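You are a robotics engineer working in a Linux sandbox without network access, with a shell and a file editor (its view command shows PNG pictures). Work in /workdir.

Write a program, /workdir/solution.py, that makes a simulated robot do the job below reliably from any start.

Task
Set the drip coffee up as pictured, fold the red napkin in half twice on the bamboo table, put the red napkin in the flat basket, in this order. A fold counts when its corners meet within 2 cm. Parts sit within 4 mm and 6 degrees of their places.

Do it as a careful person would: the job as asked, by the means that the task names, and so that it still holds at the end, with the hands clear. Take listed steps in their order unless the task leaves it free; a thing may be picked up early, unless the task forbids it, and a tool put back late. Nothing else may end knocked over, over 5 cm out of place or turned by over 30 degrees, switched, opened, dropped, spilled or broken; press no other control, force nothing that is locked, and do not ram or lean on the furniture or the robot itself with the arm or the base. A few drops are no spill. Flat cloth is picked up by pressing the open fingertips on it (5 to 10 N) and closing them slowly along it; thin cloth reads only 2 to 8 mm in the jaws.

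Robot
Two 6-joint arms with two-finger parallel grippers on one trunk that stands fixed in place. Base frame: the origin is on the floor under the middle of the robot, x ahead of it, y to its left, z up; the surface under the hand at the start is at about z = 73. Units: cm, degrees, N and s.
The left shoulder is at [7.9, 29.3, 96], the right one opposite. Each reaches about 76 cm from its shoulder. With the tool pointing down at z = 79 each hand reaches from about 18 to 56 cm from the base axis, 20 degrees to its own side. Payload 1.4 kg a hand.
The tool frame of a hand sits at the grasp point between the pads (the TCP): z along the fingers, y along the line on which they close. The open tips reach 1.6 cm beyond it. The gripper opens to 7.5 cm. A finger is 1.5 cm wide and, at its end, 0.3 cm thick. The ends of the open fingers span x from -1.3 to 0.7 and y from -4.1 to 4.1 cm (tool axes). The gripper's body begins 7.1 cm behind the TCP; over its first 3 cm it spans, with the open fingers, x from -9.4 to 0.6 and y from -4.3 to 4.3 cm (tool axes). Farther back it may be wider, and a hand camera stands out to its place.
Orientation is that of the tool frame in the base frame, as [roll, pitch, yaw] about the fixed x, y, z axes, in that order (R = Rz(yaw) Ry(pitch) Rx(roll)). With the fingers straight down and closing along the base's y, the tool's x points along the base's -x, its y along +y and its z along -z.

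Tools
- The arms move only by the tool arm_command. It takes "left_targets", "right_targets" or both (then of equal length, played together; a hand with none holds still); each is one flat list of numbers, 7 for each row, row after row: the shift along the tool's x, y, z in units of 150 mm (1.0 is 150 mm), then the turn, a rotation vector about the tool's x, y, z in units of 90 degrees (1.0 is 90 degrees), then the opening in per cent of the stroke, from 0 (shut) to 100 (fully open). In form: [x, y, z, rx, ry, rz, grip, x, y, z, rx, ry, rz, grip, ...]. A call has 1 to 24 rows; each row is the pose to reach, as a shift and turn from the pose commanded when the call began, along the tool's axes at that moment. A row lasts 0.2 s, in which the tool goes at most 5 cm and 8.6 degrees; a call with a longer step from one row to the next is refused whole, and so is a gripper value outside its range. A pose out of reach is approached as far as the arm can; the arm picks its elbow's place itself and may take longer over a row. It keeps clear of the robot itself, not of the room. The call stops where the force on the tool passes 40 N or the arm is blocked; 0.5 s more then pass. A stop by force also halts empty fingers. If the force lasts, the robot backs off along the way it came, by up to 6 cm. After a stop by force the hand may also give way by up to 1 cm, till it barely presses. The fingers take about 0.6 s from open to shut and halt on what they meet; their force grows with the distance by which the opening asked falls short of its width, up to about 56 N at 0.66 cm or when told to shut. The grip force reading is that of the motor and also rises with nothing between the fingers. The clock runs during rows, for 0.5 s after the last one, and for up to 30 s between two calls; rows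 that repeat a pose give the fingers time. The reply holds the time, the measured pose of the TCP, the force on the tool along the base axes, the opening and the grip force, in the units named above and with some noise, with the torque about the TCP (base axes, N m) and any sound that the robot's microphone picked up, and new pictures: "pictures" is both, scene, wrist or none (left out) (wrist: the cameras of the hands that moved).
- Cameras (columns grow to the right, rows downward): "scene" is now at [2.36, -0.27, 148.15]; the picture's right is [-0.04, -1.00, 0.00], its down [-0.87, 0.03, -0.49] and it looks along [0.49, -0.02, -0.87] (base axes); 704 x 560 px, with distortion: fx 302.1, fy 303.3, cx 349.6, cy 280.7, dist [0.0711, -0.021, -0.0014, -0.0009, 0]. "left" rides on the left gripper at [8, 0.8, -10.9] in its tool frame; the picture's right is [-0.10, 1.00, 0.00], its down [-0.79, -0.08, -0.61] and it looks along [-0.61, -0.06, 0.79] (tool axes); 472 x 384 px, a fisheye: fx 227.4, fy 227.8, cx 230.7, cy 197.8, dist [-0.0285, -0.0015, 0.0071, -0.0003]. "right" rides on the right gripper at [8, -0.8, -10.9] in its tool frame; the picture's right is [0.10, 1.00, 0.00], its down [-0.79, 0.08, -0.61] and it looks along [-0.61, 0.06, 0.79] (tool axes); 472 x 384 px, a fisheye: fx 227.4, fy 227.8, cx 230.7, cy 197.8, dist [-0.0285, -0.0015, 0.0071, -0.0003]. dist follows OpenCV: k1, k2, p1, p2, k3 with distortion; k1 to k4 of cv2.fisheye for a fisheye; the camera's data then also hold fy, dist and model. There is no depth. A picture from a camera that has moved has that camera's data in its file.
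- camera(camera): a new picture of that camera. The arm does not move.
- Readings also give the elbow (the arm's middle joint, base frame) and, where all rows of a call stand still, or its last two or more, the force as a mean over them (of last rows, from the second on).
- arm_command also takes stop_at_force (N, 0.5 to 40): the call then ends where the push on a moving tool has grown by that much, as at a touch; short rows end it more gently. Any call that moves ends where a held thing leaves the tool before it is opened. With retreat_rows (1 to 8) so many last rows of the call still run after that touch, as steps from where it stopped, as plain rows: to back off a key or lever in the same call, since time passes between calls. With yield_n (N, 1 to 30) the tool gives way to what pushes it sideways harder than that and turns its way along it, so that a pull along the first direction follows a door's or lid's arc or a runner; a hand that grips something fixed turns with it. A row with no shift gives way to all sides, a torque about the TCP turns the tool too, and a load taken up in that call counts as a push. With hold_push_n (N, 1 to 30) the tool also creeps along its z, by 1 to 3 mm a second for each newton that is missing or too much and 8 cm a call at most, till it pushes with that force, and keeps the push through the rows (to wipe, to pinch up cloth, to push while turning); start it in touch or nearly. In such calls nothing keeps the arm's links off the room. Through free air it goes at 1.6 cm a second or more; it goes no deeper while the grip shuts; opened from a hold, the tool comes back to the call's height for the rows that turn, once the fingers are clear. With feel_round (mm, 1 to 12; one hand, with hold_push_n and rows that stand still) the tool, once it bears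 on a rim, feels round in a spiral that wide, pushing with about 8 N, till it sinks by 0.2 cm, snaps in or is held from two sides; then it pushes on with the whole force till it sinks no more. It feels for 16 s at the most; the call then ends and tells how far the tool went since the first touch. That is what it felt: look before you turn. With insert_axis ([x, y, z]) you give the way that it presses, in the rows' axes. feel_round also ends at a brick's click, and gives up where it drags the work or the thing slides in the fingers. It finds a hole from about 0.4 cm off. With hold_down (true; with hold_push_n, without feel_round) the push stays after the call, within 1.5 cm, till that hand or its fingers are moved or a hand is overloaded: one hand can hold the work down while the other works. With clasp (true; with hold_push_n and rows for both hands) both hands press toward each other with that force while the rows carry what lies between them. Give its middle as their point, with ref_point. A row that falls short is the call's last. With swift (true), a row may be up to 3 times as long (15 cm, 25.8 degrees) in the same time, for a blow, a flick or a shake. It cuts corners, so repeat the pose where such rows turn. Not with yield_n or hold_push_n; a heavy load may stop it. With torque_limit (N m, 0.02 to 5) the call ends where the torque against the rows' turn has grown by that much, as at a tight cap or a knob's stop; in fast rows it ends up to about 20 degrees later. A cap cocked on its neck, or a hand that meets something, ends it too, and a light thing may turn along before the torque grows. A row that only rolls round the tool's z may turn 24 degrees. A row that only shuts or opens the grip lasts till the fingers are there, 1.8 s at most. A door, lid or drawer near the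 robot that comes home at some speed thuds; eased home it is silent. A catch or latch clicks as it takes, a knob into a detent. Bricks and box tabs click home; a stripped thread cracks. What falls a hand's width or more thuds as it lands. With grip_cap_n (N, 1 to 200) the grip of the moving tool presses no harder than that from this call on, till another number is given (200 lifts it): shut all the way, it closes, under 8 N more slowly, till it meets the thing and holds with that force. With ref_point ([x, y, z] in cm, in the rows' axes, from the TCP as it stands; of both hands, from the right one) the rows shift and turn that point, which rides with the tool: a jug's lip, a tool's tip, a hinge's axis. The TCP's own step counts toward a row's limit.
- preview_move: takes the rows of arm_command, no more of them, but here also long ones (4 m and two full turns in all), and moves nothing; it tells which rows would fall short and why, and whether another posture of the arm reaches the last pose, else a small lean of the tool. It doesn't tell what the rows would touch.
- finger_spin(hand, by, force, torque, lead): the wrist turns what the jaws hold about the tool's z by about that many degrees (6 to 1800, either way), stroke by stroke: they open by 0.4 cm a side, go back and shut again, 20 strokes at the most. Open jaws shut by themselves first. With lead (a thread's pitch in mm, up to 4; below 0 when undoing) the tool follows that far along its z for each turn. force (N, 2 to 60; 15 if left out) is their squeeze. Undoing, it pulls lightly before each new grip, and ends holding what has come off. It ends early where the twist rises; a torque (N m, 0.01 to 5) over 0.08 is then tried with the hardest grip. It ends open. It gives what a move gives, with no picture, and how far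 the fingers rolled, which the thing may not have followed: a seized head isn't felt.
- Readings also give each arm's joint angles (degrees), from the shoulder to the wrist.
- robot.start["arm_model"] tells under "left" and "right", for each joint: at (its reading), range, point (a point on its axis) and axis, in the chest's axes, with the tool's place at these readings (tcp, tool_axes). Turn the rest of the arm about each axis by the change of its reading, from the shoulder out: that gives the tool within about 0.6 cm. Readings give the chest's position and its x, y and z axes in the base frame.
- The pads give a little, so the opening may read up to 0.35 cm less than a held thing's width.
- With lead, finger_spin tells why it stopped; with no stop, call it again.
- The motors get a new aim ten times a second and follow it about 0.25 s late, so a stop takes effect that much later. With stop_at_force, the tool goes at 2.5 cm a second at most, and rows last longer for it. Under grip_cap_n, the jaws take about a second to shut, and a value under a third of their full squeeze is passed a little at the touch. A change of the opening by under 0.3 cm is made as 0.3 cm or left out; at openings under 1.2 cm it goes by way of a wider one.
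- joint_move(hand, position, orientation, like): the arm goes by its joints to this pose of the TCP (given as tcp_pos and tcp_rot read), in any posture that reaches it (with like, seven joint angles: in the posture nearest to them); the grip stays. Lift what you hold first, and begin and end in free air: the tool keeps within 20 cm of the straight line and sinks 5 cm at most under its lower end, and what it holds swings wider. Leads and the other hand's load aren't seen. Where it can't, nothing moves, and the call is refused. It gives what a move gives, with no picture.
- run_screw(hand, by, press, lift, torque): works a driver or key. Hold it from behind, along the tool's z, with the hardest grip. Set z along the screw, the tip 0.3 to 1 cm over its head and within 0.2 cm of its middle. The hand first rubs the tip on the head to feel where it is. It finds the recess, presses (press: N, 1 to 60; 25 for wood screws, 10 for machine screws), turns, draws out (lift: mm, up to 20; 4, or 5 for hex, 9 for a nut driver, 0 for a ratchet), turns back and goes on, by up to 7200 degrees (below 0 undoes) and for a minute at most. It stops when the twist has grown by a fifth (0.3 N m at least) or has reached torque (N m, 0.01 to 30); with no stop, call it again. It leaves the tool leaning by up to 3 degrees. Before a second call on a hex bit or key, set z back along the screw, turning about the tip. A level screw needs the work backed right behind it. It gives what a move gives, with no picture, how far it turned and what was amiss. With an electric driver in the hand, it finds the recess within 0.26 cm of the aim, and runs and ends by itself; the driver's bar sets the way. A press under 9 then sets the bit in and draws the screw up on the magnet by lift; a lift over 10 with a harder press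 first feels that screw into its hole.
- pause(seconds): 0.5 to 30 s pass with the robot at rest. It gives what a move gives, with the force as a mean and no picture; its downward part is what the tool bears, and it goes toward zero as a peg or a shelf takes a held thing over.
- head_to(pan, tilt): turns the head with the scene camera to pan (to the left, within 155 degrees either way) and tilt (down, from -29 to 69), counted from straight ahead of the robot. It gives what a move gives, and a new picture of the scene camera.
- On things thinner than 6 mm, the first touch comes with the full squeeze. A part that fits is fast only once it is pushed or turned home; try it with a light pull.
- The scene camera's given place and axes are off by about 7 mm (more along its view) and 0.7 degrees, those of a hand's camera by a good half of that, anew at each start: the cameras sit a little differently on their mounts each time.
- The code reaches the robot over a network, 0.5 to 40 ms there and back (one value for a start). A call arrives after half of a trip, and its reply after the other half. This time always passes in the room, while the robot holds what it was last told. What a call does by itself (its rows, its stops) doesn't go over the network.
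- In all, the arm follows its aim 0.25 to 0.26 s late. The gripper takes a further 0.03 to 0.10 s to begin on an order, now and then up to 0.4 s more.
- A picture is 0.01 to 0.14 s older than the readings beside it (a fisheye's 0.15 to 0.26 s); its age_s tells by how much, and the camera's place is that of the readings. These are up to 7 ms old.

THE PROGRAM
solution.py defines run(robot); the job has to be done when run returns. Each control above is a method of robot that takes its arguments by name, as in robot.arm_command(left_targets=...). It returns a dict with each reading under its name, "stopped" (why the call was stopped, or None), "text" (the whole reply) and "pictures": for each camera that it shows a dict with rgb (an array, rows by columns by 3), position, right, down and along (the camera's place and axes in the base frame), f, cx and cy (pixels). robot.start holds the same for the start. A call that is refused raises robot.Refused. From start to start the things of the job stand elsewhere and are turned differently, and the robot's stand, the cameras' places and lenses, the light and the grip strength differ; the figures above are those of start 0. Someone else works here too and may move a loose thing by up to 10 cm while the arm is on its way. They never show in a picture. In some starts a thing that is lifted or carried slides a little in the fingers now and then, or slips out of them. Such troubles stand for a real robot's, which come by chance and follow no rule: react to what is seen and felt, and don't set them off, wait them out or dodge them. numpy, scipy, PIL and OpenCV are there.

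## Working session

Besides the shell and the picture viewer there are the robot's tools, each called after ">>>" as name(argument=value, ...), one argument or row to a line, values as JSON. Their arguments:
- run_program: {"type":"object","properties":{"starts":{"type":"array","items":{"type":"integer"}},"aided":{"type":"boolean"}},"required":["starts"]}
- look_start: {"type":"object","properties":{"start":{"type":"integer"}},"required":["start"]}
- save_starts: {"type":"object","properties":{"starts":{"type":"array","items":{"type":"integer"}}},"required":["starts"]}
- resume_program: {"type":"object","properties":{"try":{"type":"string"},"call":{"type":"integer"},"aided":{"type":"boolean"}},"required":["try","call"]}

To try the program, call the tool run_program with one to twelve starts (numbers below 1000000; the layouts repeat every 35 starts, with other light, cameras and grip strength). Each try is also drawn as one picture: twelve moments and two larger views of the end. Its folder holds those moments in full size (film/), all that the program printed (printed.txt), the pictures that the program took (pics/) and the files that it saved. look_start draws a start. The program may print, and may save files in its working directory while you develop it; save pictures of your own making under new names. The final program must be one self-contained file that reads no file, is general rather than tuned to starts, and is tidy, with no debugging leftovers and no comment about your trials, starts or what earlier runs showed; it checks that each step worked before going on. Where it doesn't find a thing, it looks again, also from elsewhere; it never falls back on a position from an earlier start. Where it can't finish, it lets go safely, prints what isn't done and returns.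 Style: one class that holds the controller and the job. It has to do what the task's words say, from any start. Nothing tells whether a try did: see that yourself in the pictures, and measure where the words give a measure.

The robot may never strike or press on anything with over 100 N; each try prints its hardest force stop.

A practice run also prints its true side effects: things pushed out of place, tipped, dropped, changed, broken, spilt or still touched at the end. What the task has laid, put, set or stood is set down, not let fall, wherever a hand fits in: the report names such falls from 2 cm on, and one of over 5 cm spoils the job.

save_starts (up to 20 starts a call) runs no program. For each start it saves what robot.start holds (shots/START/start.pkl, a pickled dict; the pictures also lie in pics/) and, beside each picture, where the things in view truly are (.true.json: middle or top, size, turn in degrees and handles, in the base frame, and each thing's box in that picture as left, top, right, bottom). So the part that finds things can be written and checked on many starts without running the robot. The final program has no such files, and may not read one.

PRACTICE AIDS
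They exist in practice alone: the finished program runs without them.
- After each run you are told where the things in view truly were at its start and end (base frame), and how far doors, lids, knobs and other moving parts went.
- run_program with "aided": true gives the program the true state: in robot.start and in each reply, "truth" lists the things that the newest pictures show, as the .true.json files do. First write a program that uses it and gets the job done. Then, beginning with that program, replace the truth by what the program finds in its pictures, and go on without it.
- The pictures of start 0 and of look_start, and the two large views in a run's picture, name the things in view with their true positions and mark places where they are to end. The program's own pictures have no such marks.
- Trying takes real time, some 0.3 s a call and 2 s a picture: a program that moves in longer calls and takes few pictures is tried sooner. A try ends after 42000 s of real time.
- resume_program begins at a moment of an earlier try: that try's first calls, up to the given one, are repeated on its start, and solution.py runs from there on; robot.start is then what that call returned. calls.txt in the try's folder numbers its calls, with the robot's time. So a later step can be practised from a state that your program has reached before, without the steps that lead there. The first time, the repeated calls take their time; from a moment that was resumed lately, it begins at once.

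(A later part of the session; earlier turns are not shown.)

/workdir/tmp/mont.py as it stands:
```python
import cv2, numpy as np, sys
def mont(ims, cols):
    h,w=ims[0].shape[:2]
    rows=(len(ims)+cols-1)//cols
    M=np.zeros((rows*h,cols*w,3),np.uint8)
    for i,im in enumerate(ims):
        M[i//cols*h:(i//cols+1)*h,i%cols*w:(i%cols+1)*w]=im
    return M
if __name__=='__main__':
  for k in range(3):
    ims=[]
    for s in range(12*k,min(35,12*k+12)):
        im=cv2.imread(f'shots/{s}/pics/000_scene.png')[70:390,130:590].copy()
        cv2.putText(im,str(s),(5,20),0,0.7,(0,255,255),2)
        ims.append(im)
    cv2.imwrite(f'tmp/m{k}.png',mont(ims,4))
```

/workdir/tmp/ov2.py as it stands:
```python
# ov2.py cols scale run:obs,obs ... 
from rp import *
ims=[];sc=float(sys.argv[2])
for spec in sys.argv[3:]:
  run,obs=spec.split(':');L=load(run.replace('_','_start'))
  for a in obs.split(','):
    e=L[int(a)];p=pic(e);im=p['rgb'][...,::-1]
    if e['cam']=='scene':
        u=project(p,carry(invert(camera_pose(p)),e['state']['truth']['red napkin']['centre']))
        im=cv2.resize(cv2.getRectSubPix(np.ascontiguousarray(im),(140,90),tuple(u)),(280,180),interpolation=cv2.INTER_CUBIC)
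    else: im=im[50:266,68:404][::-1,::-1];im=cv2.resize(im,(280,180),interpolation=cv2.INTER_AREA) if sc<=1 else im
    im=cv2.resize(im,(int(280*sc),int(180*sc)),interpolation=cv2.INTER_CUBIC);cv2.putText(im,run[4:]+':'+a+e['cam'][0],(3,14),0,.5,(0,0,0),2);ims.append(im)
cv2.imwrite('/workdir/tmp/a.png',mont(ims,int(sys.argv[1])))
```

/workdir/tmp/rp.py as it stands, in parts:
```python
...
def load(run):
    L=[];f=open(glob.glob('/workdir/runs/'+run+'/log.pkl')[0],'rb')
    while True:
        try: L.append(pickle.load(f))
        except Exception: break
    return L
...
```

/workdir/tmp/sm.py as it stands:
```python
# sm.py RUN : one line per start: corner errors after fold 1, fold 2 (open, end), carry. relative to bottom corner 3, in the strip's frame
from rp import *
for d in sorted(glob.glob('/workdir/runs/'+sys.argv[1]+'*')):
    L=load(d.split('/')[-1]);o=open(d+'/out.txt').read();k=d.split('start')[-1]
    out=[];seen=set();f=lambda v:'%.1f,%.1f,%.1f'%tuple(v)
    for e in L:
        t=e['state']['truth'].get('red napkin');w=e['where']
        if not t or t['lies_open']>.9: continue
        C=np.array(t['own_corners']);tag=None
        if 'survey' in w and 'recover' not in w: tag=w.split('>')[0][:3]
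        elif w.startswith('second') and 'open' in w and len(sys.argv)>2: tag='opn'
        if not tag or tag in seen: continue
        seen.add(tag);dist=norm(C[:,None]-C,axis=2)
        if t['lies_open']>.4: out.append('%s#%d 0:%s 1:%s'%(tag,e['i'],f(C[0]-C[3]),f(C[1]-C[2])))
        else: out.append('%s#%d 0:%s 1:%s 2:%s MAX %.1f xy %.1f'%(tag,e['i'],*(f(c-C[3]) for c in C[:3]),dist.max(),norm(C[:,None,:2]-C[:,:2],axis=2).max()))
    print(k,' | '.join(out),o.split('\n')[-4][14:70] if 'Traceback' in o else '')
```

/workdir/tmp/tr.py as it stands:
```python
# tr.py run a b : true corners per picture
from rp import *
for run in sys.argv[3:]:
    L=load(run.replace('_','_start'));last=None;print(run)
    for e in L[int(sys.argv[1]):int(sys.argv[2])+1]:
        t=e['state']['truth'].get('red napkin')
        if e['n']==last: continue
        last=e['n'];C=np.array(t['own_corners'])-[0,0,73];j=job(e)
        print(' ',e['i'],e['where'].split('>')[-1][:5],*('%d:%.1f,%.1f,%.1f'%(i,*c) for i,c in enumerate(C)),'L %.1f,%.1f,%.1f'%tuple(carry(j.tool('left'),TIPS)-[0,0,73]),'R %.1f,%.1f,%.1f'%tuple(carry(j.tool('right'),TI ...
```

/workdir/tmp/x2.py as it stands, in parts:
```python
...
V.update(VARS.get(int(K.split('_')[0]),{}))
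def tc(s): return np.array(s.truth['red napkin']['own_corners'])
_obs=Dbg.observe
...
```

>>> run_program(
  starts=[496,502,513,523,499,506,531,537],
  aided=true,
)

```text
start 496: the program ran to its end; ended at 235 s after 104 calls; force stops 0; side effects: none; picture: runs/031_start496/film.png
truly, at the start (base frame, cm): coffee server middle [56.1, -22.8, 73.9], turned -94.0 degrees; small tumbler middle [38.5, -13.8, 76.9], turned -152.0 degrees; phin cup middle [31.0, -23.6, 76.0], turned -172.0 degrees; phin press middle [29.7, -13.2, 75.0], turned -174.0 degrees; phin lid middle [42.5, -23.5, 74.5], turned -86.0 degrees; milk pot middle [33.9, -31.6, 75.3], turned -95.0 degrees; small tea cup middle [42.5, -32.3, 75.1], turned -91.0 degrees; red napkin middle [45.2, 7.6, 73.0], its own corners [[29.3, 23.1, 73.1], [29.8, -7.2, 73.1], [60.2, -7.3, 73.1], [59.6, 23.0, 73.1]], 100% lying open; bamboo table top [60.0, 21.5, 73.0], turned -90.0 degrees; guest basket top [42.6, -47.4, 73.4], turned -85.0 degrees; flat basket middle [42.6, -47.4, 74.2], turned -85.0 degrees
truly, at the end (base frame, cm): coffee server middle [56.1, -22.8, 73.9], turned -94.0 degrees; small tumbler middle [38.5, -13.8, 76.9], turned -152.0 degrees; phin cup middle [31.0, -23.6, 76.0], turned -172.0 degrees; phin press middle [29.7, -13.2, 75.0], turned -174.0 degrees; phin lid middle [42.5, -23.5, 74.5], turned -86.0 degrees; milk pot middle [33.9, -31.6, 75.3], turned -95.0 degrees; small tea cup middle [42.5, -32.3, 75.1], turned -91.0 degrees; red napkin middle [43.1, 8.5, 73.6], its own corners [[48.1, 16.1, 73.4], [47.1, 16.2, 73.2], [47.4, 17.8, 73.1], [48.2, 16.7, 73.1]], 28% lying open; bamboo table top [60.0, 21.5, 73.0], turned -90.0 degrees;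 guest basket top [42.6, -47.4, 73.4], turned -85.0 degrees; flat basket middle [42.6, -47.4, 74.2], turned -85.0 degrees; teal t-shirt middle [51.6, 50.5, 73.2], its own corners (two of the hem, then the upper outer ends) [[29.7, 32.3, 73.2], [27.3, 65.5, 73.2], [61.3, 76.5, 73.3], [64.8, 26.2, 73.3]], the middle of its top edge [71.8, 52.0, 73.2], 100% lying open

start 502: the program ran to its end; ended at 244 s after 104 calls; force stops 0; side effects: none; picture: runs/031_start502/film.png
truly, at the start (base frame, cm): coffee server middle [61.4, -17.6, 73.9], turned -85.0 degrees; small tumbler middle [43.5, -9.9, 76.9], turned 165.0 degrees; phin cup middle [38.9, -18.8, 76.0], turned 0.0 degrees; phin press middle [32.5, -11.2, 75.0], turned -7.0 degrees; phin lid middle [47.8, -19.0, 74.5], turned -90.0 degrees; milk pot middle [34.2, -27.9, 75.3], turned 20.0 degrees; small tea cup middle [43.3, -27.2, 75.1], turned -78.0 degrees; red napkin middle [48.7, 11.4, 73.0], its own corners [[33.3, 27.4, 73.1], [32.8, -2.9, 73.1], [63.2, -3.9, 73.1], [63.6, 26.3, 73.1]], 100% lying open; bamboo table top [65.0, 26.5, 73.0], turned -90.0 degrees; guest basket top [46.0, -42.3, 73.4], turned -90.0 degrees; flat basket middle [46.0, -42.3, 74.2], turned -90.0 degrees
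truly, at the end (base frame, cm): coffee server middle [61.4, -17.6, 73.9], turned -85.0 degrees; small tumbler middle [43.5, -9.9, 76.9], turned 165.0 degrees; phin cup middle [38.9, -18.8, 76.0], turned 0.0 degrees; phin press middle [32.5, -11.2, 75.0], turned -7.0 degrees; phin lid middle [47.8, -19.0, 74.5], turned -90.0 degrees; milk pot middle [34.2, -27.9, 75.3], turned 20.0 degrees; small tea cup middle [43.3, -27.2, 75.1], turned -78.0 degrees; red napkin middle [43.6, 11.9, 73.6], its own corners [[49.1, 19.1, 73.2], [49.0, 20.5, 74.2], [48.3, 21.2, 73.3], [48.7, 20.2, 73.1]], 28% lying open; bamboo table top [65.0, 26.5, 73.0], turned -90.0 degrees; guest basket top [46.0, -42.3, 73.4], turned -90.0 degrees; flat basket middle [46.0, -42.3, 74.2], turned -90.0 degrees

start 513: the program ran to its end; ended at 180 s after 71 calls; force stops 0; side effects: guest napkin is still touched; picture: runs/031_start513/film.png
truly, at the start (base frame, cm): coffee server middle [64.5, -23.6, 73.9], turned 3.0 degrees; small tumbler middle [50.1, -15.2, 76.9], turned -70.0 degrees; phin cup middle [39.2, -22.4, 76.0], turned -93.0 degrees; phin press middle [35.1, -14.2, 75.0], turned -88.0 degrees; phin lid middle [50.3, -24.1, 74.5], turned -83.0 degrees; milk pot middle [34.9, -33.9, 75.3], turned 174.0 degrees; small tea cup middle [44.4, -31.7, 75.1], turned -102.0 degrees; red napkin middle [48.0, 6.5, 73.0], its own corners [[32.0, 21.8, 73.1], [32.7, -8.4, 73.1], [63.1, -8.2, 73.1], [62.3, 22.0, 73.1]], 100% lying open; bamboo table top [65.0, 21.5, 73.0], turned -90.0 degrees; guest basket top [51.0, -47.1, 73.4], turned -87.0 degrees; flat basket middle [51.0, -47.1, 74.2], turned -87.0 degrees
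truly, at the end (base frame, cm): coffee server middle [64.5, -23.6, 73.9], turned 3.0 degrees; small tumbler middle [50.1, -15.2, 76.9], turned -70.0 degrees; phin cup middle [39.2, -22.4, 76.0], turned -93.0 degrees; phin press middle [35.1, -14.2, 75.0], turned -88.0 degrees; red napkin middle [44.2, 2.8, 73.6], its own corners [[58.6, 5.4, 73.1], [30.9, 2.4, 75.6], [32.5, 6.8, 73.7], [58.4, 10.8, 73.1]], 44% lying open; bamboo table top [65.0, 21.5, 73.0], turned -90.0 degrees

start 523: the program ran to its end; ended at 248 s after 107 calls; force stops 0; side effects: none; picture: runs/031_start523/film.png
truly, at the start (base frame, cm): coffee server middle [60.7, -21.8, 73.9], turned -89.0 degrees; small tumbler middle [39.8, -8.9, 76.9], turned -177.0 degrees; phin cup middle [33.0, -22.6, 76.0], turned -89.0 degrees; phin press middle [30.8, -9.4, 75.0], turned -63.0 degrees; phin lid middle [47.6, -17.5, 74.5], turned -94.0 degrees; milk pot middle [26.6, -32.8, 75.3], turned 9.0 degrees; small tea cup middle [42.1, -28.4, 75.1], turned -89.0 degrees; red napkin middle [48.6, 12.1, 73.0], its own corners [[33.4, 28.2, 73.1], [32.6, -2.0, 73.1], [62.9, -3.4, 73.1], [63.7, 26.8, 73.1]], 100% lying open; bamboo table top [60.0, 26.5, 73.0], turned -90.0 degrees; guest basket top [41.3, -43.1, 73.4], turned -85.0 degrees; flat basket middle [41.3, -43.1, 74.2], turned -85.0 degrees
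truly, at the end (base frame, cm): coffee server middle [60.7, -21.8, 73.9], turned -89.0 degrees; small tumbler middle [39.8, -8.9, 76.9], turned -177.0 degrees; phin cup middle [33.0, -22.6, 76.0], turned -89.0 degrees; phin press middle [30.8, -9.4, 75.0], turned -63.0 degrees; phin lid middle [47.6, -17.5, 74.5], turned -94.0 degrees; milk pot middle [26.6, -32.8, 75.3], turned 9.0 degrees; small tea cup middle [42.1, -28.4, 75.1], turned -89.0 degrees; red napkin middle [42.2, 11.7, 73.7], its own corners [[49.7, 18.3, 73.2], [52.3, 11.5, 73.2], [49.8, 17.6, 73.2], [49.4, 17.8, 73.1]], 25% lying open; bamboo table top [60.0, 26.5, 73.0], turned -90.0 degrees; guest basket top [41.3, -43.1, 73.4], turned -85.0 degrees; flat basket middle [41.3, -43.1, 74.2], turned -85.0 degrees; teal t-shirt middle [51.6, 55.5, 73.2], its own corners (two of the hem, then the upper outer ends) [[29.7, 37.3, 73.2], [27.3, 70.5, 73.2], [61.3, 81.5, 73.3], [64.8, 31.2, 73.3]], the middle of its top edge [71.8, 57.0, 73.2], 100% lying open

start 499: the program ran to its end; ended at 255 s after 101 calls; force stops 0; side effects: none; picture: runs/031_start499/film.png
truly, at the start (base frame, cm): coffee server middle [64.5, -24.0, 73.9], turned -90.0 degrees; small tumbler middle [50.0, -13.8, 76.9], turned -97.0 degrees; phin cup middle [43.4, -23.8, 76.0], turned -170.0 degrees; phin press middle [40.1, -12.7, 75.0], turned -91.0 degrees; phin lid middle [52.5, -22.0, 74.5], turned -80.0 degrees; milk pot middle [40.1, -34.0, 75.3], turned -90.0 degrees; small tea cup middle [51.0, -32.2, 75.1], turned -83.0 degrees; red napkin middle [53.2, 6.3, 73.0], its own corners [[39.0, 23.4, 73.1], [36.3, -6.7, 73.1], [66.5, -10.1, 73.1], [69.2, 20.0, 73.1]], 100% lying open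; guest basket top [54.0, -48.4, 73.4], turned -94.0 degrees; flat basket middle [54.0, -48.4, 74.2], turned -94.0 degrees
truly, at the end (base frame, cm): coffee server middle [64.5, -24.0, 73.9], turned -90.0 degrees; small tumbler middle [50.0, -13.8, 76.9], turned -97.0 degrees; phin cup middle [43.4, -23.8, 76.0], turned -170.0 degrees; phin press middle [40.1, -12.7, 75.0], turned -91.0 degrees; phin lid middle [52.5, -22.0, 74.5], turned -80.0 degrees; milk pot middle [40.1, -34.0, 75.3], turned -90.0 degrees; small tea cup middle [51.0, -32.2, 75.1], turned -83.0 degrees; red napkin middle [45.8, 8.7, 73.6], its own corners [[51.5, 15.7, 73.1], [53.9, 12.0, 74.0], [54.7, 12.1, 73.4], [50.1, 15.3, 73.1]], 23% lying open; bamboo table top [70.0, 21.5, 73.0], turned -90.0 degrees; guest basket top [54.0, -48.4, 73.4], turned -94.0 degrees; flat basket middle [54.0, -48.4, 74.2], turned -94.0 degrees

start 506: the program ran to its end; ended at 219 s after 99 calls; force stops 0; side effects: none; picture: runs/031_start506/film.png
truly, at the start (base frame, cm): coffee server middle [65.5, -25.1, 73.9], turned -95.0 degrees; small tumbler middle [51.8, -15.2, 76.9], turned -100.0 degrees; phin cup middle [40.6, -23.3, 76.0], turned -71.0 degrees; phin press middle [42.4, -13.0, 75.0], turned -108.0 degrees; phin lid middle [52.6, -23.5, 74.5], turned -93.0 degrees; milk pot middle [42.4, -32.9, 75.3], turned -93.0 degrees; small tea cup middle [50.4, -31.3, 75.1], turned -96.0 degrees; red napkin middle [55.5, 7.2, 73.0], its own corners [[40.9, 23.9, 73.1], [38.9, -6.2, 73.1], [69.1, -8.9, 73.1], [71.2, 21.3, 73.1]], 100% lying open; bamboo table top [70.0, 21.5, 73.0], turned -90.0 degrees; guest basket top [54.5, -48.0, 73.4], turned -83.0 degrees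; flat basket middle [54.5, -48.0, 74.2], turned -83.0 degrees
truly, at the end (base frame, cm): coffee server middle [65.5, -25.1, 73.9], turned -95.0 degrees; small tumbler middle [51.8, -15.2, 76.9], turned -100.0 degrees; phin cup middle [40.6, -23.3, 76.0], turned -71.0 degrees; phin press middle [42.4, -13.0, 75.0], turned -108.0 degrees; phin lid middle [52.6, -23.5, 74.5], turned -93.0 degrees; milk pot middle [42.4, -32.9, 75.3], turned -93.0 degrees; small tea cup middle [50.4, -31.3, 75.1], turned -96.0 degrees; red napkin middle [50.9, 3.5, 73.7], its own corners [[53.9, 8.8, 73.2], [53.7, 8.8, 73.8], [51.4, 14.4, 73.6], [51.4, 12.7, 73.1]], 28% lying open; bamboo table top [70.0, 21.5, 73.0], turned -90.0 degrees; guest basket top [54.5, -48.0, 73.4], turned -83.0 degrees; teal t-shirt middle [61.6, 50.5, 73.2], its own corners (two of the hem, then the upper outer ends) [[39.7, 32.3, 73.2], [37.3, 65.5, 73.2], [71.3, 76.5, 73.3], [74.8, 26.2, 73.3]], the middle of its top edge [81.8, 52.0, 73.2], 100% lying open; coffee leaflet middle [89.3, -23.3, 86.3], turned -81.0 degrees

start 531: the program ran to its end; ended at 234 s after 105 calls; force stops 0; side effects: none; picture: runs/031_start531/film.png
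truly, at the start (base frame, cm): coffee server middle [56.1, -22.8, 73.9], turned -94.0 degrees; small tumbler middle [38.5, -13.8, 76.9], turned -152.0 degrees; phin cup middle [31.0, -23.6, 76.0], turned -172.0 degrees; phin press middle [29.7, -13.2, 75.0], turned -174.0 degrees; phin lid middle [42.5, -23.5, 74.5], turned -86.0 degrees; milk pot middle [33.9, -31.6, 75.3], turned -95.0 degrees; small tea cup middle [42.5, -32.3, 75.1], turned -91.0 degrees; red napkin middle [45.2, 7.6, 73.0], its own corners [[29.3, 23.1, 73.1], [29.8, -7.2, 73.1], [60.2, -7.3, 73.1], [59.6, 23.0, 73.1]], 100% lying open; bamboo table top [60.0, 21.5, 73.0], turned -90.0 degrees; guest basket top [42.6, -47.4, 73.4], turned -85.0 degrees; flat basket middle [42.6, -47.4, 74.2], turned -85.0 degrees
truly, at the end (base frame, cm): coffee server middle [56.1, -22.8, 73.9], turned -94.0 degrees; small tumbler middle [38.5, -13.8, 76.9], turned -152.0 degrees; phin cup middle [31.0, -23.6, 76.0], turned -172.0 degrees; phin press middle [29.7, -13.2, 75.0], turned -174.0 degrees; phin lid middle [42.5, -23.5, 74.5], turned -86.0 degrees; milk pot middle [33.9, -31.6, 75.3], turned -95.0 degrees; small tea cup middle [42.5, -32.3, 75.1], turned -91.0 degrees; red napkin middle [43.9, 10.9, 73.4], its own corners [[49.1, 19.7, 73.1], [49.0, 19.9, 73.2], [48.8, 19.4, 73.5], [48.6, 19.7, 73.1]], 27% lying open; bamboo table top [60.0, 21.5, 73.0], turned -90.0 degrees; guest basket top [42.6, -47.4, 73.4], turned -85.0 degrees; flat basket middle [42.6, -47.4, 74.2], turned -85.0 degrees; teal t-shirt middle [51.6, 50.5, 73.2], its own corners (two of the hem, then the upper outer ends) [[29.7, 32.3, 73.2], [27.3, 65.5, 73.2], [61.3, 76.5, 73.3], [64.8, 26.2, 73.3]], the middle of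 its top edge [71.8, 52.0, 73.2], 100% lying open

start 537: the program ran to its end; ended at 247 s after 101 calls; force stops 0; side effects: none; picture: runs/031_start537/film.png
truly, at the start (base frame, cm): coffee server middle [61.4, -17.6, 73.9], turned -85.0 degrees; small tumbler middle [43.5, -9.9, 76.9], turned 165.0 degrees; phin cup middle [38.9, -18.8, 76.0], turned 0.0 degrees; phin press middle [32.5, -11.2, 75.0], turned -7.0 degrees; phin lid middle [47.8, -19.0, 74.5], turned -90.0 degrees; milk pot middle [34.2, -27.9, 75.3], turned 20.0 degrees; small tea cup middle [43.3, -27.2, 75.1], turned -78.0 degrees; red napkin middle [48.7, 11.4, 73.0], its own corners [[33.3, 27.4, 73.1], [32.8, -2.9, 73.1], [63.2, -3.9, 73.1], [63.6, 26.3, 73.1]], 100% lying open; bamboo table top [65.0, 26.5, 73.0], turned -90.0 degrees; guest basket top [46.0, -42.3, 73.4], turned -90.0 degrees; flat basket middle [46.0, -42.3, 74.2], turned -90.0 degrees
truly, at the end (base frame, cm): coffee server middle [61.4, -17.6, 73.9], turned -85.0 degrees; small tumbler middle [43.5, -9.9, 76.9], turned 165.0 degrees; phin cup middle [38.9, -18.8, 76.0], turned 0.0 degrees; phin press middle [32.5, -11.2, 75.0], turned -7.0 degrees; phin lid middle [47.8, -19.0, 74.5], turned -90.0 degrees; milk pot middle [34.2, -27.9, 75.3], turned 20.0 degrees; small tea cup middle [43.3, -27.2, 75.1], turned -78.0 degrees; red napkin middle [43.7, 12.2, 73.5], its own corners [[48.8, 19.8, 73.2], [48.8, 21.1, 73.1], [47.4, 22.1, 73.4], [48.4, 20.5, 73.1]], 29% lying open; bamboo table top [65.0, 26.5, 73.0], turned -90.0 degrees; guest basket top [46.0, -42.3, 73.4], turned -90.0 degrees; flat basket middle [46.0, -42.3, 74.2], turned -90.0 degrees
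```

```bash
cd /workdir/tmp && python sm.py 031 o; python tr.py 20 200 031_523 | cut -c1-130
```

```text
496 sec#34 0:1.5,-2.2,0.1 1:2.6,-1.5,0.0 | sur#68 0:-0.1,-0.6,0.3 1:-1.1,-0.5,0.1 2:-0.8,1.1,0.0 MAX 1.9 xy 1.8 
499 sec#34 0:0.4,0.2,0.1 1:1.8,-2.0,0.1 | sur#69 0:1.4,0.4,0.0 1:3.8,-3.3,0.9 2:4.6,-3.2,0.3 MAX 5.6 xy 5.6 
502 sec#34 0:0.8,-2.0,0.2 1:0.5,-1.3,0.1 | sur#68 0:0.4,-1.1,0.1 1:0.3,0.3,1.1 2:-0.4,1.0,0.2 MAX 2.2 xy 2.2 
506 sec#34 0:2.0,-4.5,0.9 1:3.7,-3.9,0.1 the arms did not get to where they were sent
513 sec#34 0:0.3,-5.5,0.1 1:1.8,-5.5,0.1 the fingers did not catch the napkin
523 sec#34 0:-0.7,-0.2,0.2 1:1.7,-1.0,0.1 | sur#68 0:0.3,0.5,0.1 1:2.9,-6.3,0.1 2:0.4,-0.2,0.1 MAX 7.3 xy 7.3 
531 sec#34 0:1.2,-1.8,0.3 1:1.2,-0.3,0.1 | sur#69 0:0.5,0.0,0.0 1:0.4,0.2,0.1 2:0.2,-0.3,0.4 MAX 0.6 xy 0.5 
537 sec#34 0:1.2,-1.8,0.2 1:0.9,-0.8,0.1 | sur#69 0:0.4,-0.7,0.1 1:0.4,0.6,0.0 2:-1.0,1.6,0.3 MAX 2.7 xy 2.7 
031_523
  20 lead 0:56.5,11.0,5.8 1:28.1,3.5,6.2 2:25.2,14.8,0.1 3:54.9,19.6,0.1 L 54.4,10.4,7.0 R 28.7,3.7,7.7
  22 lead 0:55.4,15.0,2.9 1:26.8,9.4,3.3 2:24.9,15.2,0.1 3:54.8,19.3,0.1 L 53.2,14.3,4.1 R 27.4,9.4,4.7
  24 lead 0:54.3,16.2,1.0 1:26.2,11.9,0.3 2:24.6,15.7,0.1 3:54.5,19.1,0.1 L 52.8,15.0,1.5 R 26.8,11.3,1.4
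  26 strok 0:55.0,16.5,0.1 1:26.3,12.3,0.1 2:24.5,15.6,0.1 3:54.4,19.0,0.1 L 52.9,15.2,0.6 R 26.8,11.1,0.3
  28 strok 0:52.7,18.1,0.3 1:25.6,14.5,0.2 2:23.6,15.6,0.1 3:53.5,18.3,0.1 L 54.9,14.6,0.4 R 26.0,12.5,0.2
  30 rise 0:52.7,18.1,0.3 1:25.2,14.5,0.2 2:23.5,15.5,0.1 3:53.4,18.3,0.1 L 53.8,16.9,1.9 R 25.4,12.1,1.8
  32 lead 0:52.7,18.1,0.3 1:25.2,14.5,0.2 2:23.5,15.5,0.1 3:53.4,18.3,0.1 L 52.8,17.0,7.7 R 26.2,12.3,7.8
  34 surve 0:52.7,18.1,0.3 1:25.2,14.5,0.2 2:23.5,15.5,0.1 3:53.4,18.3,0.1 L 21.8,41.0,25.5 R 21.9,-40.9,25.3
  35 trave 0:52.7,18.1,0.3 1:25.2,14.5,0.2 2:23.5,15.5,0.1 3:53.4,18.3,0.1 L 24.1,14.5,9.2 R 21.9,-41.0,25.3
  36 pinch 0:52.7,18.1,0.3 1:25.2,14.5,0.2 2:23.5,15.5,0.1 3:53.4,18.3,0.1 L 23.7,13.9,4.6 R 21.9,-41.0,25.3
  37 pinch 0:52.7,18.1,0.3 1:25.2,14.5,0.2 2:23.5,15.5,0.1 3:53.4,18.3,0.1 L 23.6,13.8,1.6 R 21.9,-41.0,25.3
  38 press 0:52.7,18.1,0.3 1:25.4,14.9,0.2 2:23.9,15.8,0.2 3:53.4,18.3,0.1 L 24.0,14.0,0.2 R 21.9,-41.0,25.3
  39 pinch 0:51.1,19.1,0.5 1:24.7,14.7,1.5 2:24.2,15.0,2.5 3:51.1,19.1,0.1 L 23.8,14.2,0.6 R 21.9,-41.0,25.4
  40 pinch 0:51.1,19.0,0.5 1:24.6,14.7,3.3 2:24.1,15.1,4.4 3:51.1,19.1,0.1 L 23.7,14.2,2.5 R 21.9,-41.0,25.4
  41 trave 0:50.1,19.0,0.5 1:25.1,15.4,3.1 2:24.8,16.6,3.6 3:50.1,19.0,0.1 L 23.9,14.2,2.6 R 24.8,0.8,9.3
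  42 pinch 0:50.1,19.0,0.5 1:25.1,15.5,3.1 2:24.8,16.6,3.6 3:50.1,19.0,0.1 L 23.9,14.2,2.6 R 22.5,5.3,4.7
  43 press 0:50.3,18.7,0.5 1:24.5,17.5,2.1 2:24.2,18.5,2.7 3:50.3,18.7,0.1 L 23.4,16.2,1.6 R 22.7,6.7,3.0
  44 pinch 0:50.2,18.5,0.5 1:23.9,17.8,1.9 2:23.6,18.8,2.4 3:50.2,18.6,0.1 L 22.8,16.5,1.3 R 22.9,6.6,2.7
  45 pinch 0:49.6,18.8,0.5 1:23.7,16.9,2.2 2:23.5,17.9,2.7 3:49.6,18.8,0.1 L 22.7,15.6,1.6 R 22.6,5.8,3.5
  46 lead 0:49.5,18.8,0.5 1:35.9,15.9,11.8 2:35.7,16.7,12.6 3:49.4,18.9,0.1 L 34.7,15.4,11.0 R 36.1,5.1,11.6
  48 lead 0:49.5,18.8,0.5 1:40.2,17.2,9.1 2:40.0,18.0,10.0 3:49.4,18.9,0.1 L 38.7,17.0,8.1 R 40.9,6.0,8.8
  50 lead 0:49.6,18.8,0.5 1:43.9,17.8,5.6 2:43.6,18.6,6.5 3:49.4,18.9,0.1 L 42.4,17.6,4.6 R 44.4,6.6,5.3
  52 lead 0:49.6,18.8,0.6 1:46.1,17.9,3.6 2:45.9,18.7,4.5 3:49.4,18.9,0.1 L 44.6,17.7,2.5 R 46.4,7.1,3.1
  54 lead 0:49.6,18.8,0.6 1:46.1,17.9,3.6 2:45.9,18.7,4.5 3:49.4,18.9,0.1 L 44.6,17.7,2.5 R 46.5,7.1,2.2
  55 secon 0:49.6,18.8,0.6 1:46.1,17.9,3.6 2:45.9,18.7,4.5 3:49.4,18.9,0.1 L 44.6,17.7,2.5 R 46.9,6.3,1.9
  56 lead 0:49.6,18.8,0.6 1:46.1,17.9,3.6 2:45.9,18.7,4.5 3:49.4,18.9,0.1 L 44.6,17.7,2.5 R 46.6,6.5,7.3
  57 lead 0:49.5,19.1,0.9 1:46.2,17.9,2.7 2:46.0,18.6,3.7 3:49.4,18.9,0.1 L 44.8,17.8,1.6 R 42.9,-6.3,14.8
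  58 secon 0:49.5,19.1,0.8 1:47.9,16.4,5.9 2:48.0,19.0,2.6 3:49.4,18.9,0.1 L 45.1,17.7,1.5 R 42.9,-6.3,14.8
  59 lead 0:49.5,19.1,0.7 1:53.0,13.7,0.9 2:49.5,18.8,1.0 3:49.4,18.9,0.1 L 44.6,17.8,5.5 R 42.9,-6.3,14.8
  60 smoot 0:49.5,19.1,0.7 1:53.0,13.7,0.9 2:49.5,18.8,1.0 3:49.4,18.9,0.1 L 42.4,18.4,2.4 R 42.9,-6.3,14.9
  61 strok 0:49.6,19.1,0.8 1:53.0,13.7,1.0 2:49.5,18.7,0.9 3:49.4,18.9,0.1 L 42.4,18.2,0.5 R 43.0,-6.4,14.9
  62 strok 0:49.4,19.0,0.2 1:52.8,13.3,0.1 2:49.7,18.5,0.2 3:49.1,18.8,0.1 L 45.4,18.3,0.4 R 43.0,-6.4,14.9
  63 rise 0:49.4,19.1,0.2 1:52.8,13.4,0.1 2:49.6,18.7,0.2 3:49.1,18.8,0.1 L 45.2,18.4,2.6 R 43.0,-6.4,14.9
  64 lead 0:49.4,19.1,0.2 1:52.8,13.4,0.1 2:49.6,18.7,0.2 3:49.1,18.8,0.1 L 44.7,17.7,6.8 R 43.0,-6.4,14.9
  65 smoot 0:49.4,19.1,0.2 1:52.8,13.4,0.1 2:49.6,18.7,0.2 3:49.1,18.8,0.1 L 41.8,30.5,14.7 R 44.3,6.9,3.2
  66 strok 0:49.4,19.1,0.2 1:52.8,13.4,0.1 2:49.6,18.7,0.2 3:49.1,18.8,0.1 L 41.8,30.5,14.8 R 44.7,6.6,0.2
  67 lead 0:49.7,18.3,0.2 1:52.3,11.5,0.2 2:49.8,17.6,0.2 3:49.4,17.8,0.1 L 41.8,30.5,14.8 R 46.7,5.6,6.8
  68 surve 0:49.7,18.3,0.2 1:52.3,11.5,0.2 2:49.8,17.6,0.2 3:49.4,17.8,0.1 L 21.8,40.8,25.3 R 22.0,-40.9,25.5
```

```bash
cd /workdir/tmp && python ov2.py 5 1 031_523:34,41,42,56,68 031_531:34,41,42,56,69 031_499:34,41,42,56,69 031_513:24,25,32,33,34 031_506:24,25,32,33,34
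```

```text
(no output)
```

View /workdir/tmp/a.png

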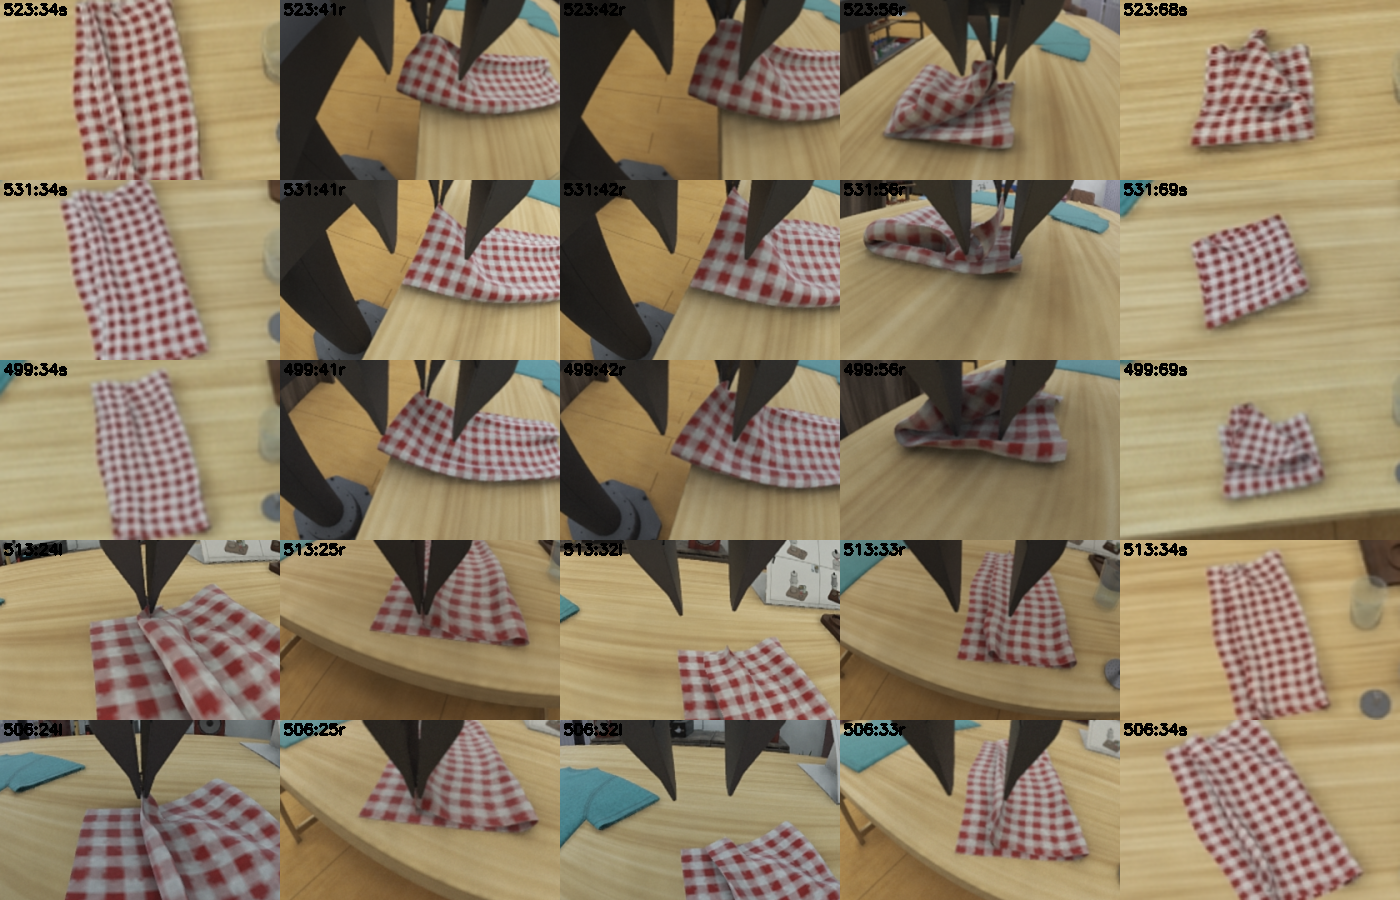

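```bash
cd /workdir/tmp && for s in 496 502 499 531 537 513 506; do python tr.py 22 32 031_$s | sed -n '1p;3,6p' | cut -c1-130; done; grep -h -E "hem|pressed" ../runs/031_start496/out.txt | head -14 | cut -c1-150
```

```text
031_496
  24 lead 0:56.8,12.5,1.3 1:27.5,8.0,0.1 2:26.0,12.3,0.1 3:56.1,15.7,0.1 L 56.5,10.9,1.2 R 29.3,7.8,1.2
  26 strok 0:57.2,12.4,0.5 1:27.9,9.3,0.1 2:26.3,12.3,0.2 3:56.3,15.5,0.1 L 56.9,10.8,0.3 R 29.5,8.3,0.1
  28 strok 0:58.4,14.5,0.4 1:29.9,10.9,0.1 2:27.2,12.3,0.2 3:56.9,17.1,0.1 L 58.2,11.3,0.2 R 29.3,10.0,0.1
  30 rise 0:57.4,15.8,0.2 1:29.5,10.7,0.1 2:26.9,12.2,0.1 3:55.9,18.0,0.1 L 57.0,12.6,1.3 R 28.9,9.6,2.0
031_502
  24 lead 0:61.6,14.3,1.5 1:32.5,9.5,0.1 2:30.8,13.1,0.1 3:60.8,17.7,0.1 L 60.6,12.3,1.4 R 33.7,8.6,1.4
  26 strok 0:62.4,14.3,0.5 1:32.6,10.6,0.1 2:31.7,13.9,0.1 3:61.7,17.4,0.1 L 61.4,12.4,0.4 R 34.1,9.2,0.4
  28 strok 0:63.0,17.6,0.2 1:32.9,13.7,0.1 2:32.3,14.8,0.0 3:62.0,19.9,0.1 L 62.2,13.6,0.2 R 34.6,10.9,0.3
  30 rise 0:61.9,18.6,0.3 1:32.2,13.0,0.2 2:31.7,14.3,0.1 3:61.1,20.6,0.1 L 61.0,14.7,1.6 R 33.7,10.2,1.7
031_499
  24 lead 0:65.0,12.3,1.4 1:36.8,6.3,0.2 2:34.4,10.4,0.1 3:64.3,15.4,0.1 L 62.8,10.1,1.0 R 36.3,5.8,1.3
  26 strok 0:66.4,11.9,1.3 1:37.9,7.2,0.1 2:35.6,11.5,0.1 3:65.7,14.7,0.1 L 64.2,9.6,0.7 R 37.2,6.8,0.6
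  28 strok 0:67.6,14.5,0.2 1:38.3,9.5,0.1 2:36.6,11.4,0.0 3:66.7,14.5,0.0 L 65.7,10.9,0.2 R 37.8,8.2,0.3
  30 rise 0:66.7,14.8,0.2 1:38.0,9.2,0.2 2:36.2,11.2,0.1 3:66.3,14.6,0.1 L 64.4,11.8,1.0 R 37.0,7.3,1.9
031_531
  24 lead 0:55.7,13.0,0.8 1:26.1,8.1,0.1 2:24.7,12.0,0.1 3:54.6,16.1,0.1 L 55.5,11.8,1.6 R 27.8,8.0,1.3
  26 strok 0:55.5,13.5,0.2 1:26.0,9.4,0.2 2:24.8,12.1,0.1 3:54.7,16.1,0.1 L 55.6,12.2,0.5 R 27.7,8.3,0.2
  28 strok 0:56.2,15.7,0.4 1:26.4,12.3,0.1 2:25.0,12.4,0.1 3:54.8,17.7,0.1 L 56.2,12.8,0.5 R 27.8,10.0,0.1
  30 rise 0:54.8,17.1,0.4 1:26.0,11.9,0.2 2:24.8,12.2,0.1 3:53.6,18.9,0.1 L 55.1,13.9,1.8 R 27.0,9.7,1.9
031_537
  24 lead 0:61.9,14.4,1.4 1:32.7,10.1,0.1 2:31.1,13.7,0.1 3:61.1,17.8,0.1 L 60.7,12.7,1.5 R 33.9,9.1,1.2
  26 strok 0:62.6,14.4,0.3 1:32.9,11.2,0.1 2:31.7,14.4,0.1 3:61.8,17.6,0.1 L 61.4,12.9,0.5 R 34.3,10.1,0.4
  28 strok 0:63.3,17.6,0.2 1:33.2,14.3,0.1 2:32.3,15.1,0.0 3:62.2,19.6,0.1 L 62.3,14.1,0.2 R 34.7,11.9,0.4
  30 rise 0:62.4,18.9,0.3 1:32.8,13.8,0.2 2:31.9,14.6,0.1 3:61.2,20.7,0.1 L 61.3,15.1,1.9 R 34.0,11.1,2.2
031_513
  24 lead 0:63.0,6.1,0.5 1:34.0,1.3,0.1 2:32.3,6.2,0.1 3:62.0,11.6,0.1 L 60.3,6.9,1.0 R 34.2,2.2,1.3
  26 strok 0:63.8,5.0,0.1 1:34.9,1.0,0.1 2:32.9,6.4,0.1 3:62.8,10.9,0.1 L 61.7,6.4,0.1 R 34.6,2.5,0.2
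  28 strok 0:64.5,3.7,0.1 1:35.6,0.5,0.1 2:33.7,6.0,0.1 3:63.7,10.2,0.1 L 62.7,7.0,0.1 R 34.8,3.9,0.1
  30 rise 0:63.9,4.7,0.2 1:35.5,0.4,0.2 2:33.7,5.9,0.1 3:63.6,10.2,0.1 L 62.0,7.9,1.7 R 34.1,3.4,2.1
031_506
  24 lead 0:66.6,15.0,1.3 1:39.2,4.2,0.1 2:36.5,8.1,0.1 3:64.0,19.7,0.1 L 64.3,15.3,1.3 R 40.2,4.9,1.5
  26 strok 0:67.5,15.3,0.5 1:40.6,4.0,0.1 2:36.9,8.1,0.2 3:64.8,19.5,0.1 L 65.3,15.7,0.3 R 40.9,5.6,0.4
  28 strok 0:68.3,14.3,0.0 1:41.2,3.5,0.1 2:37.5,7.6,0.1 3:65.5,19.2,0.0 L 66.3,17.5,-0.2 R 40.6,7.0,0.3
  30 rise 0:66.9,14.8,1.0 1:40.9,3.4,0.2 2:37.2,7.3,0.1 3:64.9,19.3,0.1 L 65.3,18.3,0.9 R 39.4,6.0,1.5
    hem l 4 from [30.14 23.66] by [ 0.68 -0.43  0.  ]
    hem r 4 from [30.2  -6.59] by [0.58 0.01 0.  ]
    hem l 2.0 from [30.81 23.22] by None
    hem r 2.0 from [30.78 -6.57] by [-0.  -0.2  0. ]
    hem l 2.0 from [30.81 23.22] by None
    hem r 1.5 from [30.78 -6.77] by [ 0.05 -0.    0.  ]
#17 t37 w152 first_fold>pinch>pressed>pressed l 1 [33.91 21.68 74.97] lag [0. 0. 0.] F [-0.3, 1.4, 9.1] gap 4.81 0.3 
#17 t37 w152 first_fold>pinch>pressed>pressed r 1 [33.86 -5.8  74.53] lag [0. 0. 0.] F [-0.7, -0.6, 9.8] gap 4.81 0.1 
@ pressed l obs 9 miss [ 0.05 -0.11] z 0.36 roll -0.0 [0. 7. 0.]
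@ pressed r obs 9 miss [-0.06 -0.05] z -0.09 roll 0.4 [0. 7. 0.]
    hem l 6 from [57.29 16.88] by [ 0.19 -1.16  0.  ]
    hem r 6 from [27.45 11.62] by [-0.19  0.28  0.  ]
    hem l 3.0 from [57.48 15.71] by [-0.17  0.03  0.  ]
    hem r 3.0 from [27.26 11.89] by [-0.01  0.02  0.  ]
```

```bash
cd /workdir/tmp && cat > rel.py <<'E'
# rel.py a b run.. : pair offsets when they change
from rp import *
for run in sys.argv[3:]:
    L=load(run.replace('_','_start'));last=None;print(run)
    for e in L[int(sys.argv[1]):int(sys.argv[2])+1]:
        C=np.array(e['state']['truth']['red napkin']['own_corners']);v=np.r_[C[0]-C[3],C[1]-C[2],C[2]-C[3]]
        k=9 if norm(v[6:])<7 else 6
        if last is None or abs(v-last)[:k].max()>.45:
            last=v;print(' ',e['i'],'>'.join(w[:5] for w in e['where'].split('>')[1:]),e['cam'][0],'0-3 %.1f,%.1f,%.1f  1-2 %.1f,%.1f,%.1f  2-3 %.1f,%.1f,%.1f'%tuple(v))
E
python rel.py 34 99 031_531 031_496 031_502 031_537 031_499
```

```text
031_531
  34 surve s 0-3 1.2,-1.8,0.3  1-2 1.2,-0.3,0.1  2-3 -28.8,-6.7,0.0
  39 pinch l 0-3 0.8,-1.0,0.3  1-2 0.1,0.0,0.2  2-3 -25.7,-8.6,1.3
  53 lead l 0-3 1.0,-0.8,0.3  1-2 0.0,0.0,0.1  2-3 -2.6,-0.8,3.5
  58 lead l 0-3 0.9,-0.6,0.4  1-2 0.1,0.0,0.1  2-3 -2.7,-1.0,2.6
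  59  l 0-3 0.8,-0.4,0.2  1-2 0.1,0.1,0.1  2-3 -1.4,-0.9,2.9
  60 lead l 0-3 0.7,-0.3,0.1  1-2 0.3,0.5,-0.3  2-3 0.3,-0.5,0.4
031_496
  34 surve s 0-3 1.5,-2.2,0.1  1-2 2.6,-1.5,0.0  2-3 -29.0,-5.8,0.0
  39 pinch l 0-3 1.4,-1.8,0.1  1-2 1.3,-1.8,-0.5  2-3 -27.2,-6.0,1.5
  41 pinch>trave r 0-3 1.4,-1.8,0.1  1-2 1.2,-1.8,0.6  2-3 -26.9,-4.9,3.2
  45 pinch r 0-3 0.9,-1.8,0.1  1-2 1.2,-1.8,0.7  2-3 -25.8,-3.6,3.1
  46 lead l 0-3 0.1,-1.3,0.1  1-2 1.3,-1.8,0.1  2-3 -16.3,-3.2,12.2
  52 lead l 0-3 0.2,-1.3,0.1  1-2 1.2,-1.9,0.1  2-3 -4.4,-0.6,3.6
  57 lead l 0-3 0.0,-0.8,0.1  1-2 1.2,-1.8,-0.5  2-3 -4.2,-0.3,3.0
  58  l 0-3 0.0,-0.8,0.1  1-2 1.7,-1.8,-0.7  2-3 -3.7,-0.2,3.1
  61 smoot>strok l 0-3 0.0,-0.8,0.1  1-2 1.9,-1.5,-0.5  2-3 -3.5,0.3,2.5
  62 smoot>strok l 0-3 0.1,-0.8,0.1  1-2 -0.1,-1.5,0.4  2-3 -1.0,0.4,0.1
  67 retir>lead r 0-3 -0.1,-0.6,0.3  1-2 -0.3,-1.6,0.1  2-3 -0.8,1.1,0.0
031_502
  34 surve s 0-3 0.8,-2.0,0.2  1-2 0.5,-1.3,0.1  2-3 -29.4,-6.3,0.0
  39 pinch l 0-3 0.7,-1.7,0.1  1-2 0.3,-1.4,-0.4  2-3 -26.0,-6.8,0.6
  41 pinch>trave r 0-3 0.5,-1.5,0.1  1-2 0.2,-1.3,0.4  2-3 -25.5,-6.5,2.3
  52 lead l 0-3 0.7,-1.5,0.1  1-2 0.2,-1.4,-0.2  2-3 -2.9,-0.5,3.0
  57 lead l 0-3 0.7,-1.5,0.2  1-2 0.3,-1.3,-0.3  2-3 -3.1,-0.2,2.0
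  58  l 0-3 0.7,-1.5,0.2  1-2 0.3,-1.2,-0.5  2-3 -3.2,0.0,2.8
  59 lead l 0-3 0.4,-1.1,0.1  1-2 0.7,-1.0,0.0  2-3 -1.2,0.6,2.1
  62 smoot>strok l 0-3 0.5,-1.1,0.1  1-2 1.0,-0.5,-0.1  2-3 -0.1,0.8,0.2
  63 smoot>strok>rise l 0-3 0.5,-1.1,0.1  1-2 0.7,-0.6,0.8  2-3 -0.2,0.9,0.2
031_537
  34 surve s 0-3 1.2,-1.8,0.2  1-2 0.9,-0.8,0.1  2-3 -29.3,-6.1,0.0
  39 pinch l 0-3 1.0,-1.7,0.2  1-2 0.3,-1.3,0.9  2-3 -26.0,-6.8,1.1
  41 pinch>trave r 0-3 0.7,-1.4,0.2  1-2 0.2,-0.7,1.5  2-3 -25.9,-6.1,2.9
  49 lead l 0-3 0.7,-1.3,0.2  1-2 0.3,-1.2,1.3  2-3 -9.6,-2.0,8.9
  53 lead l 0-3 0.8,-1.3,0.2  1-2 0.3,-1.3,1.4  2-3 -3.3,-0.4,3.3
  58 lead l 0-3 0.7,-1.0,0.2  1-2 0.5,-2.1,1.0  2-3 -3.4,-0.2,2.6
  59  l 0-3 0.6,-1.0,0.1  1-2 2.1,-1.9,0.5  2-3 -4.0,-0.6,3.0
  60 lead l 0-3 0.6,-0.9,0.1  1-2 2.0,-0.7,-1.5  2-3 -1.4,1.1,1.5
  63 smoot>strok l 0-3 0.5,-0.9,0.1  1-2 1.4,-0.8,-0.6  2-3 -0.9,1.3,0.6
031_499
  34 surve s 0-3 0.4,0.2,0.1  1-2 1.8,-2.0,0.1  2-3 -30.1,-3.4,0.0
  38 pinch>press>press l 0-3 0.4,0.2,0.1  1-2 2.8,-2.1,0.1  2-3 -29.8,-3.4,0.0
  39 pinch l 0-3 0.6,0.3,0.1  1-2 0.1,-1.4,0.8  2-3 -25.4,-5.6,0.3
  40 pinch l 0-3 1.6,0.1,0.0  1-2 0.1,-1.4,0.8  2-3 -24.3,-5.3,1.4
  41 pinch>trave r 0-3 1.6,0.0,0.0  1-2 0.1,-0.8,1.4  2-3 -24.3,-5.2,2.5
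  47 lead l 0-3 1.3,0.5,0.0  1-2 0.2,-1.1,1.1  2-3 -13.4,-5.7,10.6
  51 lead l 0-3 1.3,0.5,0.0  1-2 0.3,-1.3,1.0  2-3 -5.3,0.6,4.2
  53 lead l 0-3 1.4,0.5,0.1  1-2 0.4,-1.2,1.0  2-3 -3.6,0.9,1.7
  56  r 0-3 1.3,0.4,0.0  1-2 0.3,-1.1,1.1  2-3 -2.3,-0.2,2.7
  57 retir>lead r 0-3 1.4,0.3,0.0  1-2 0.2,-1.1,1.2  2-3 -1.3,-0.2,3.6
  58 lead l 0-3 1.4,0.3,0.1  1-2 0.2,-1.5,0.8  2-3 -2.4,-0.3,1.9
  59  l 0-3 1.5,0.3,0.1  1-2 0.2,-1.9,-1.2  2-3 -2.1,0.3,3.5
  62 smoot>strok l 0-3 1.4,0.3,0.4  1-2 0.1,-1.7,-1.4  2-3 -1.8,0.0,4.1
  63 smoot>strok l 0-3 1.4,0.4,0.4  1-2 -1.0,0.0,0.2  2-3 4.3,-3.1,1.7
  68 retir>lead r 0-3 1.4,0.4,0.0  1-2 -0.8,-0.1,0.6  2-3 4.6,-3.2,0.3
```

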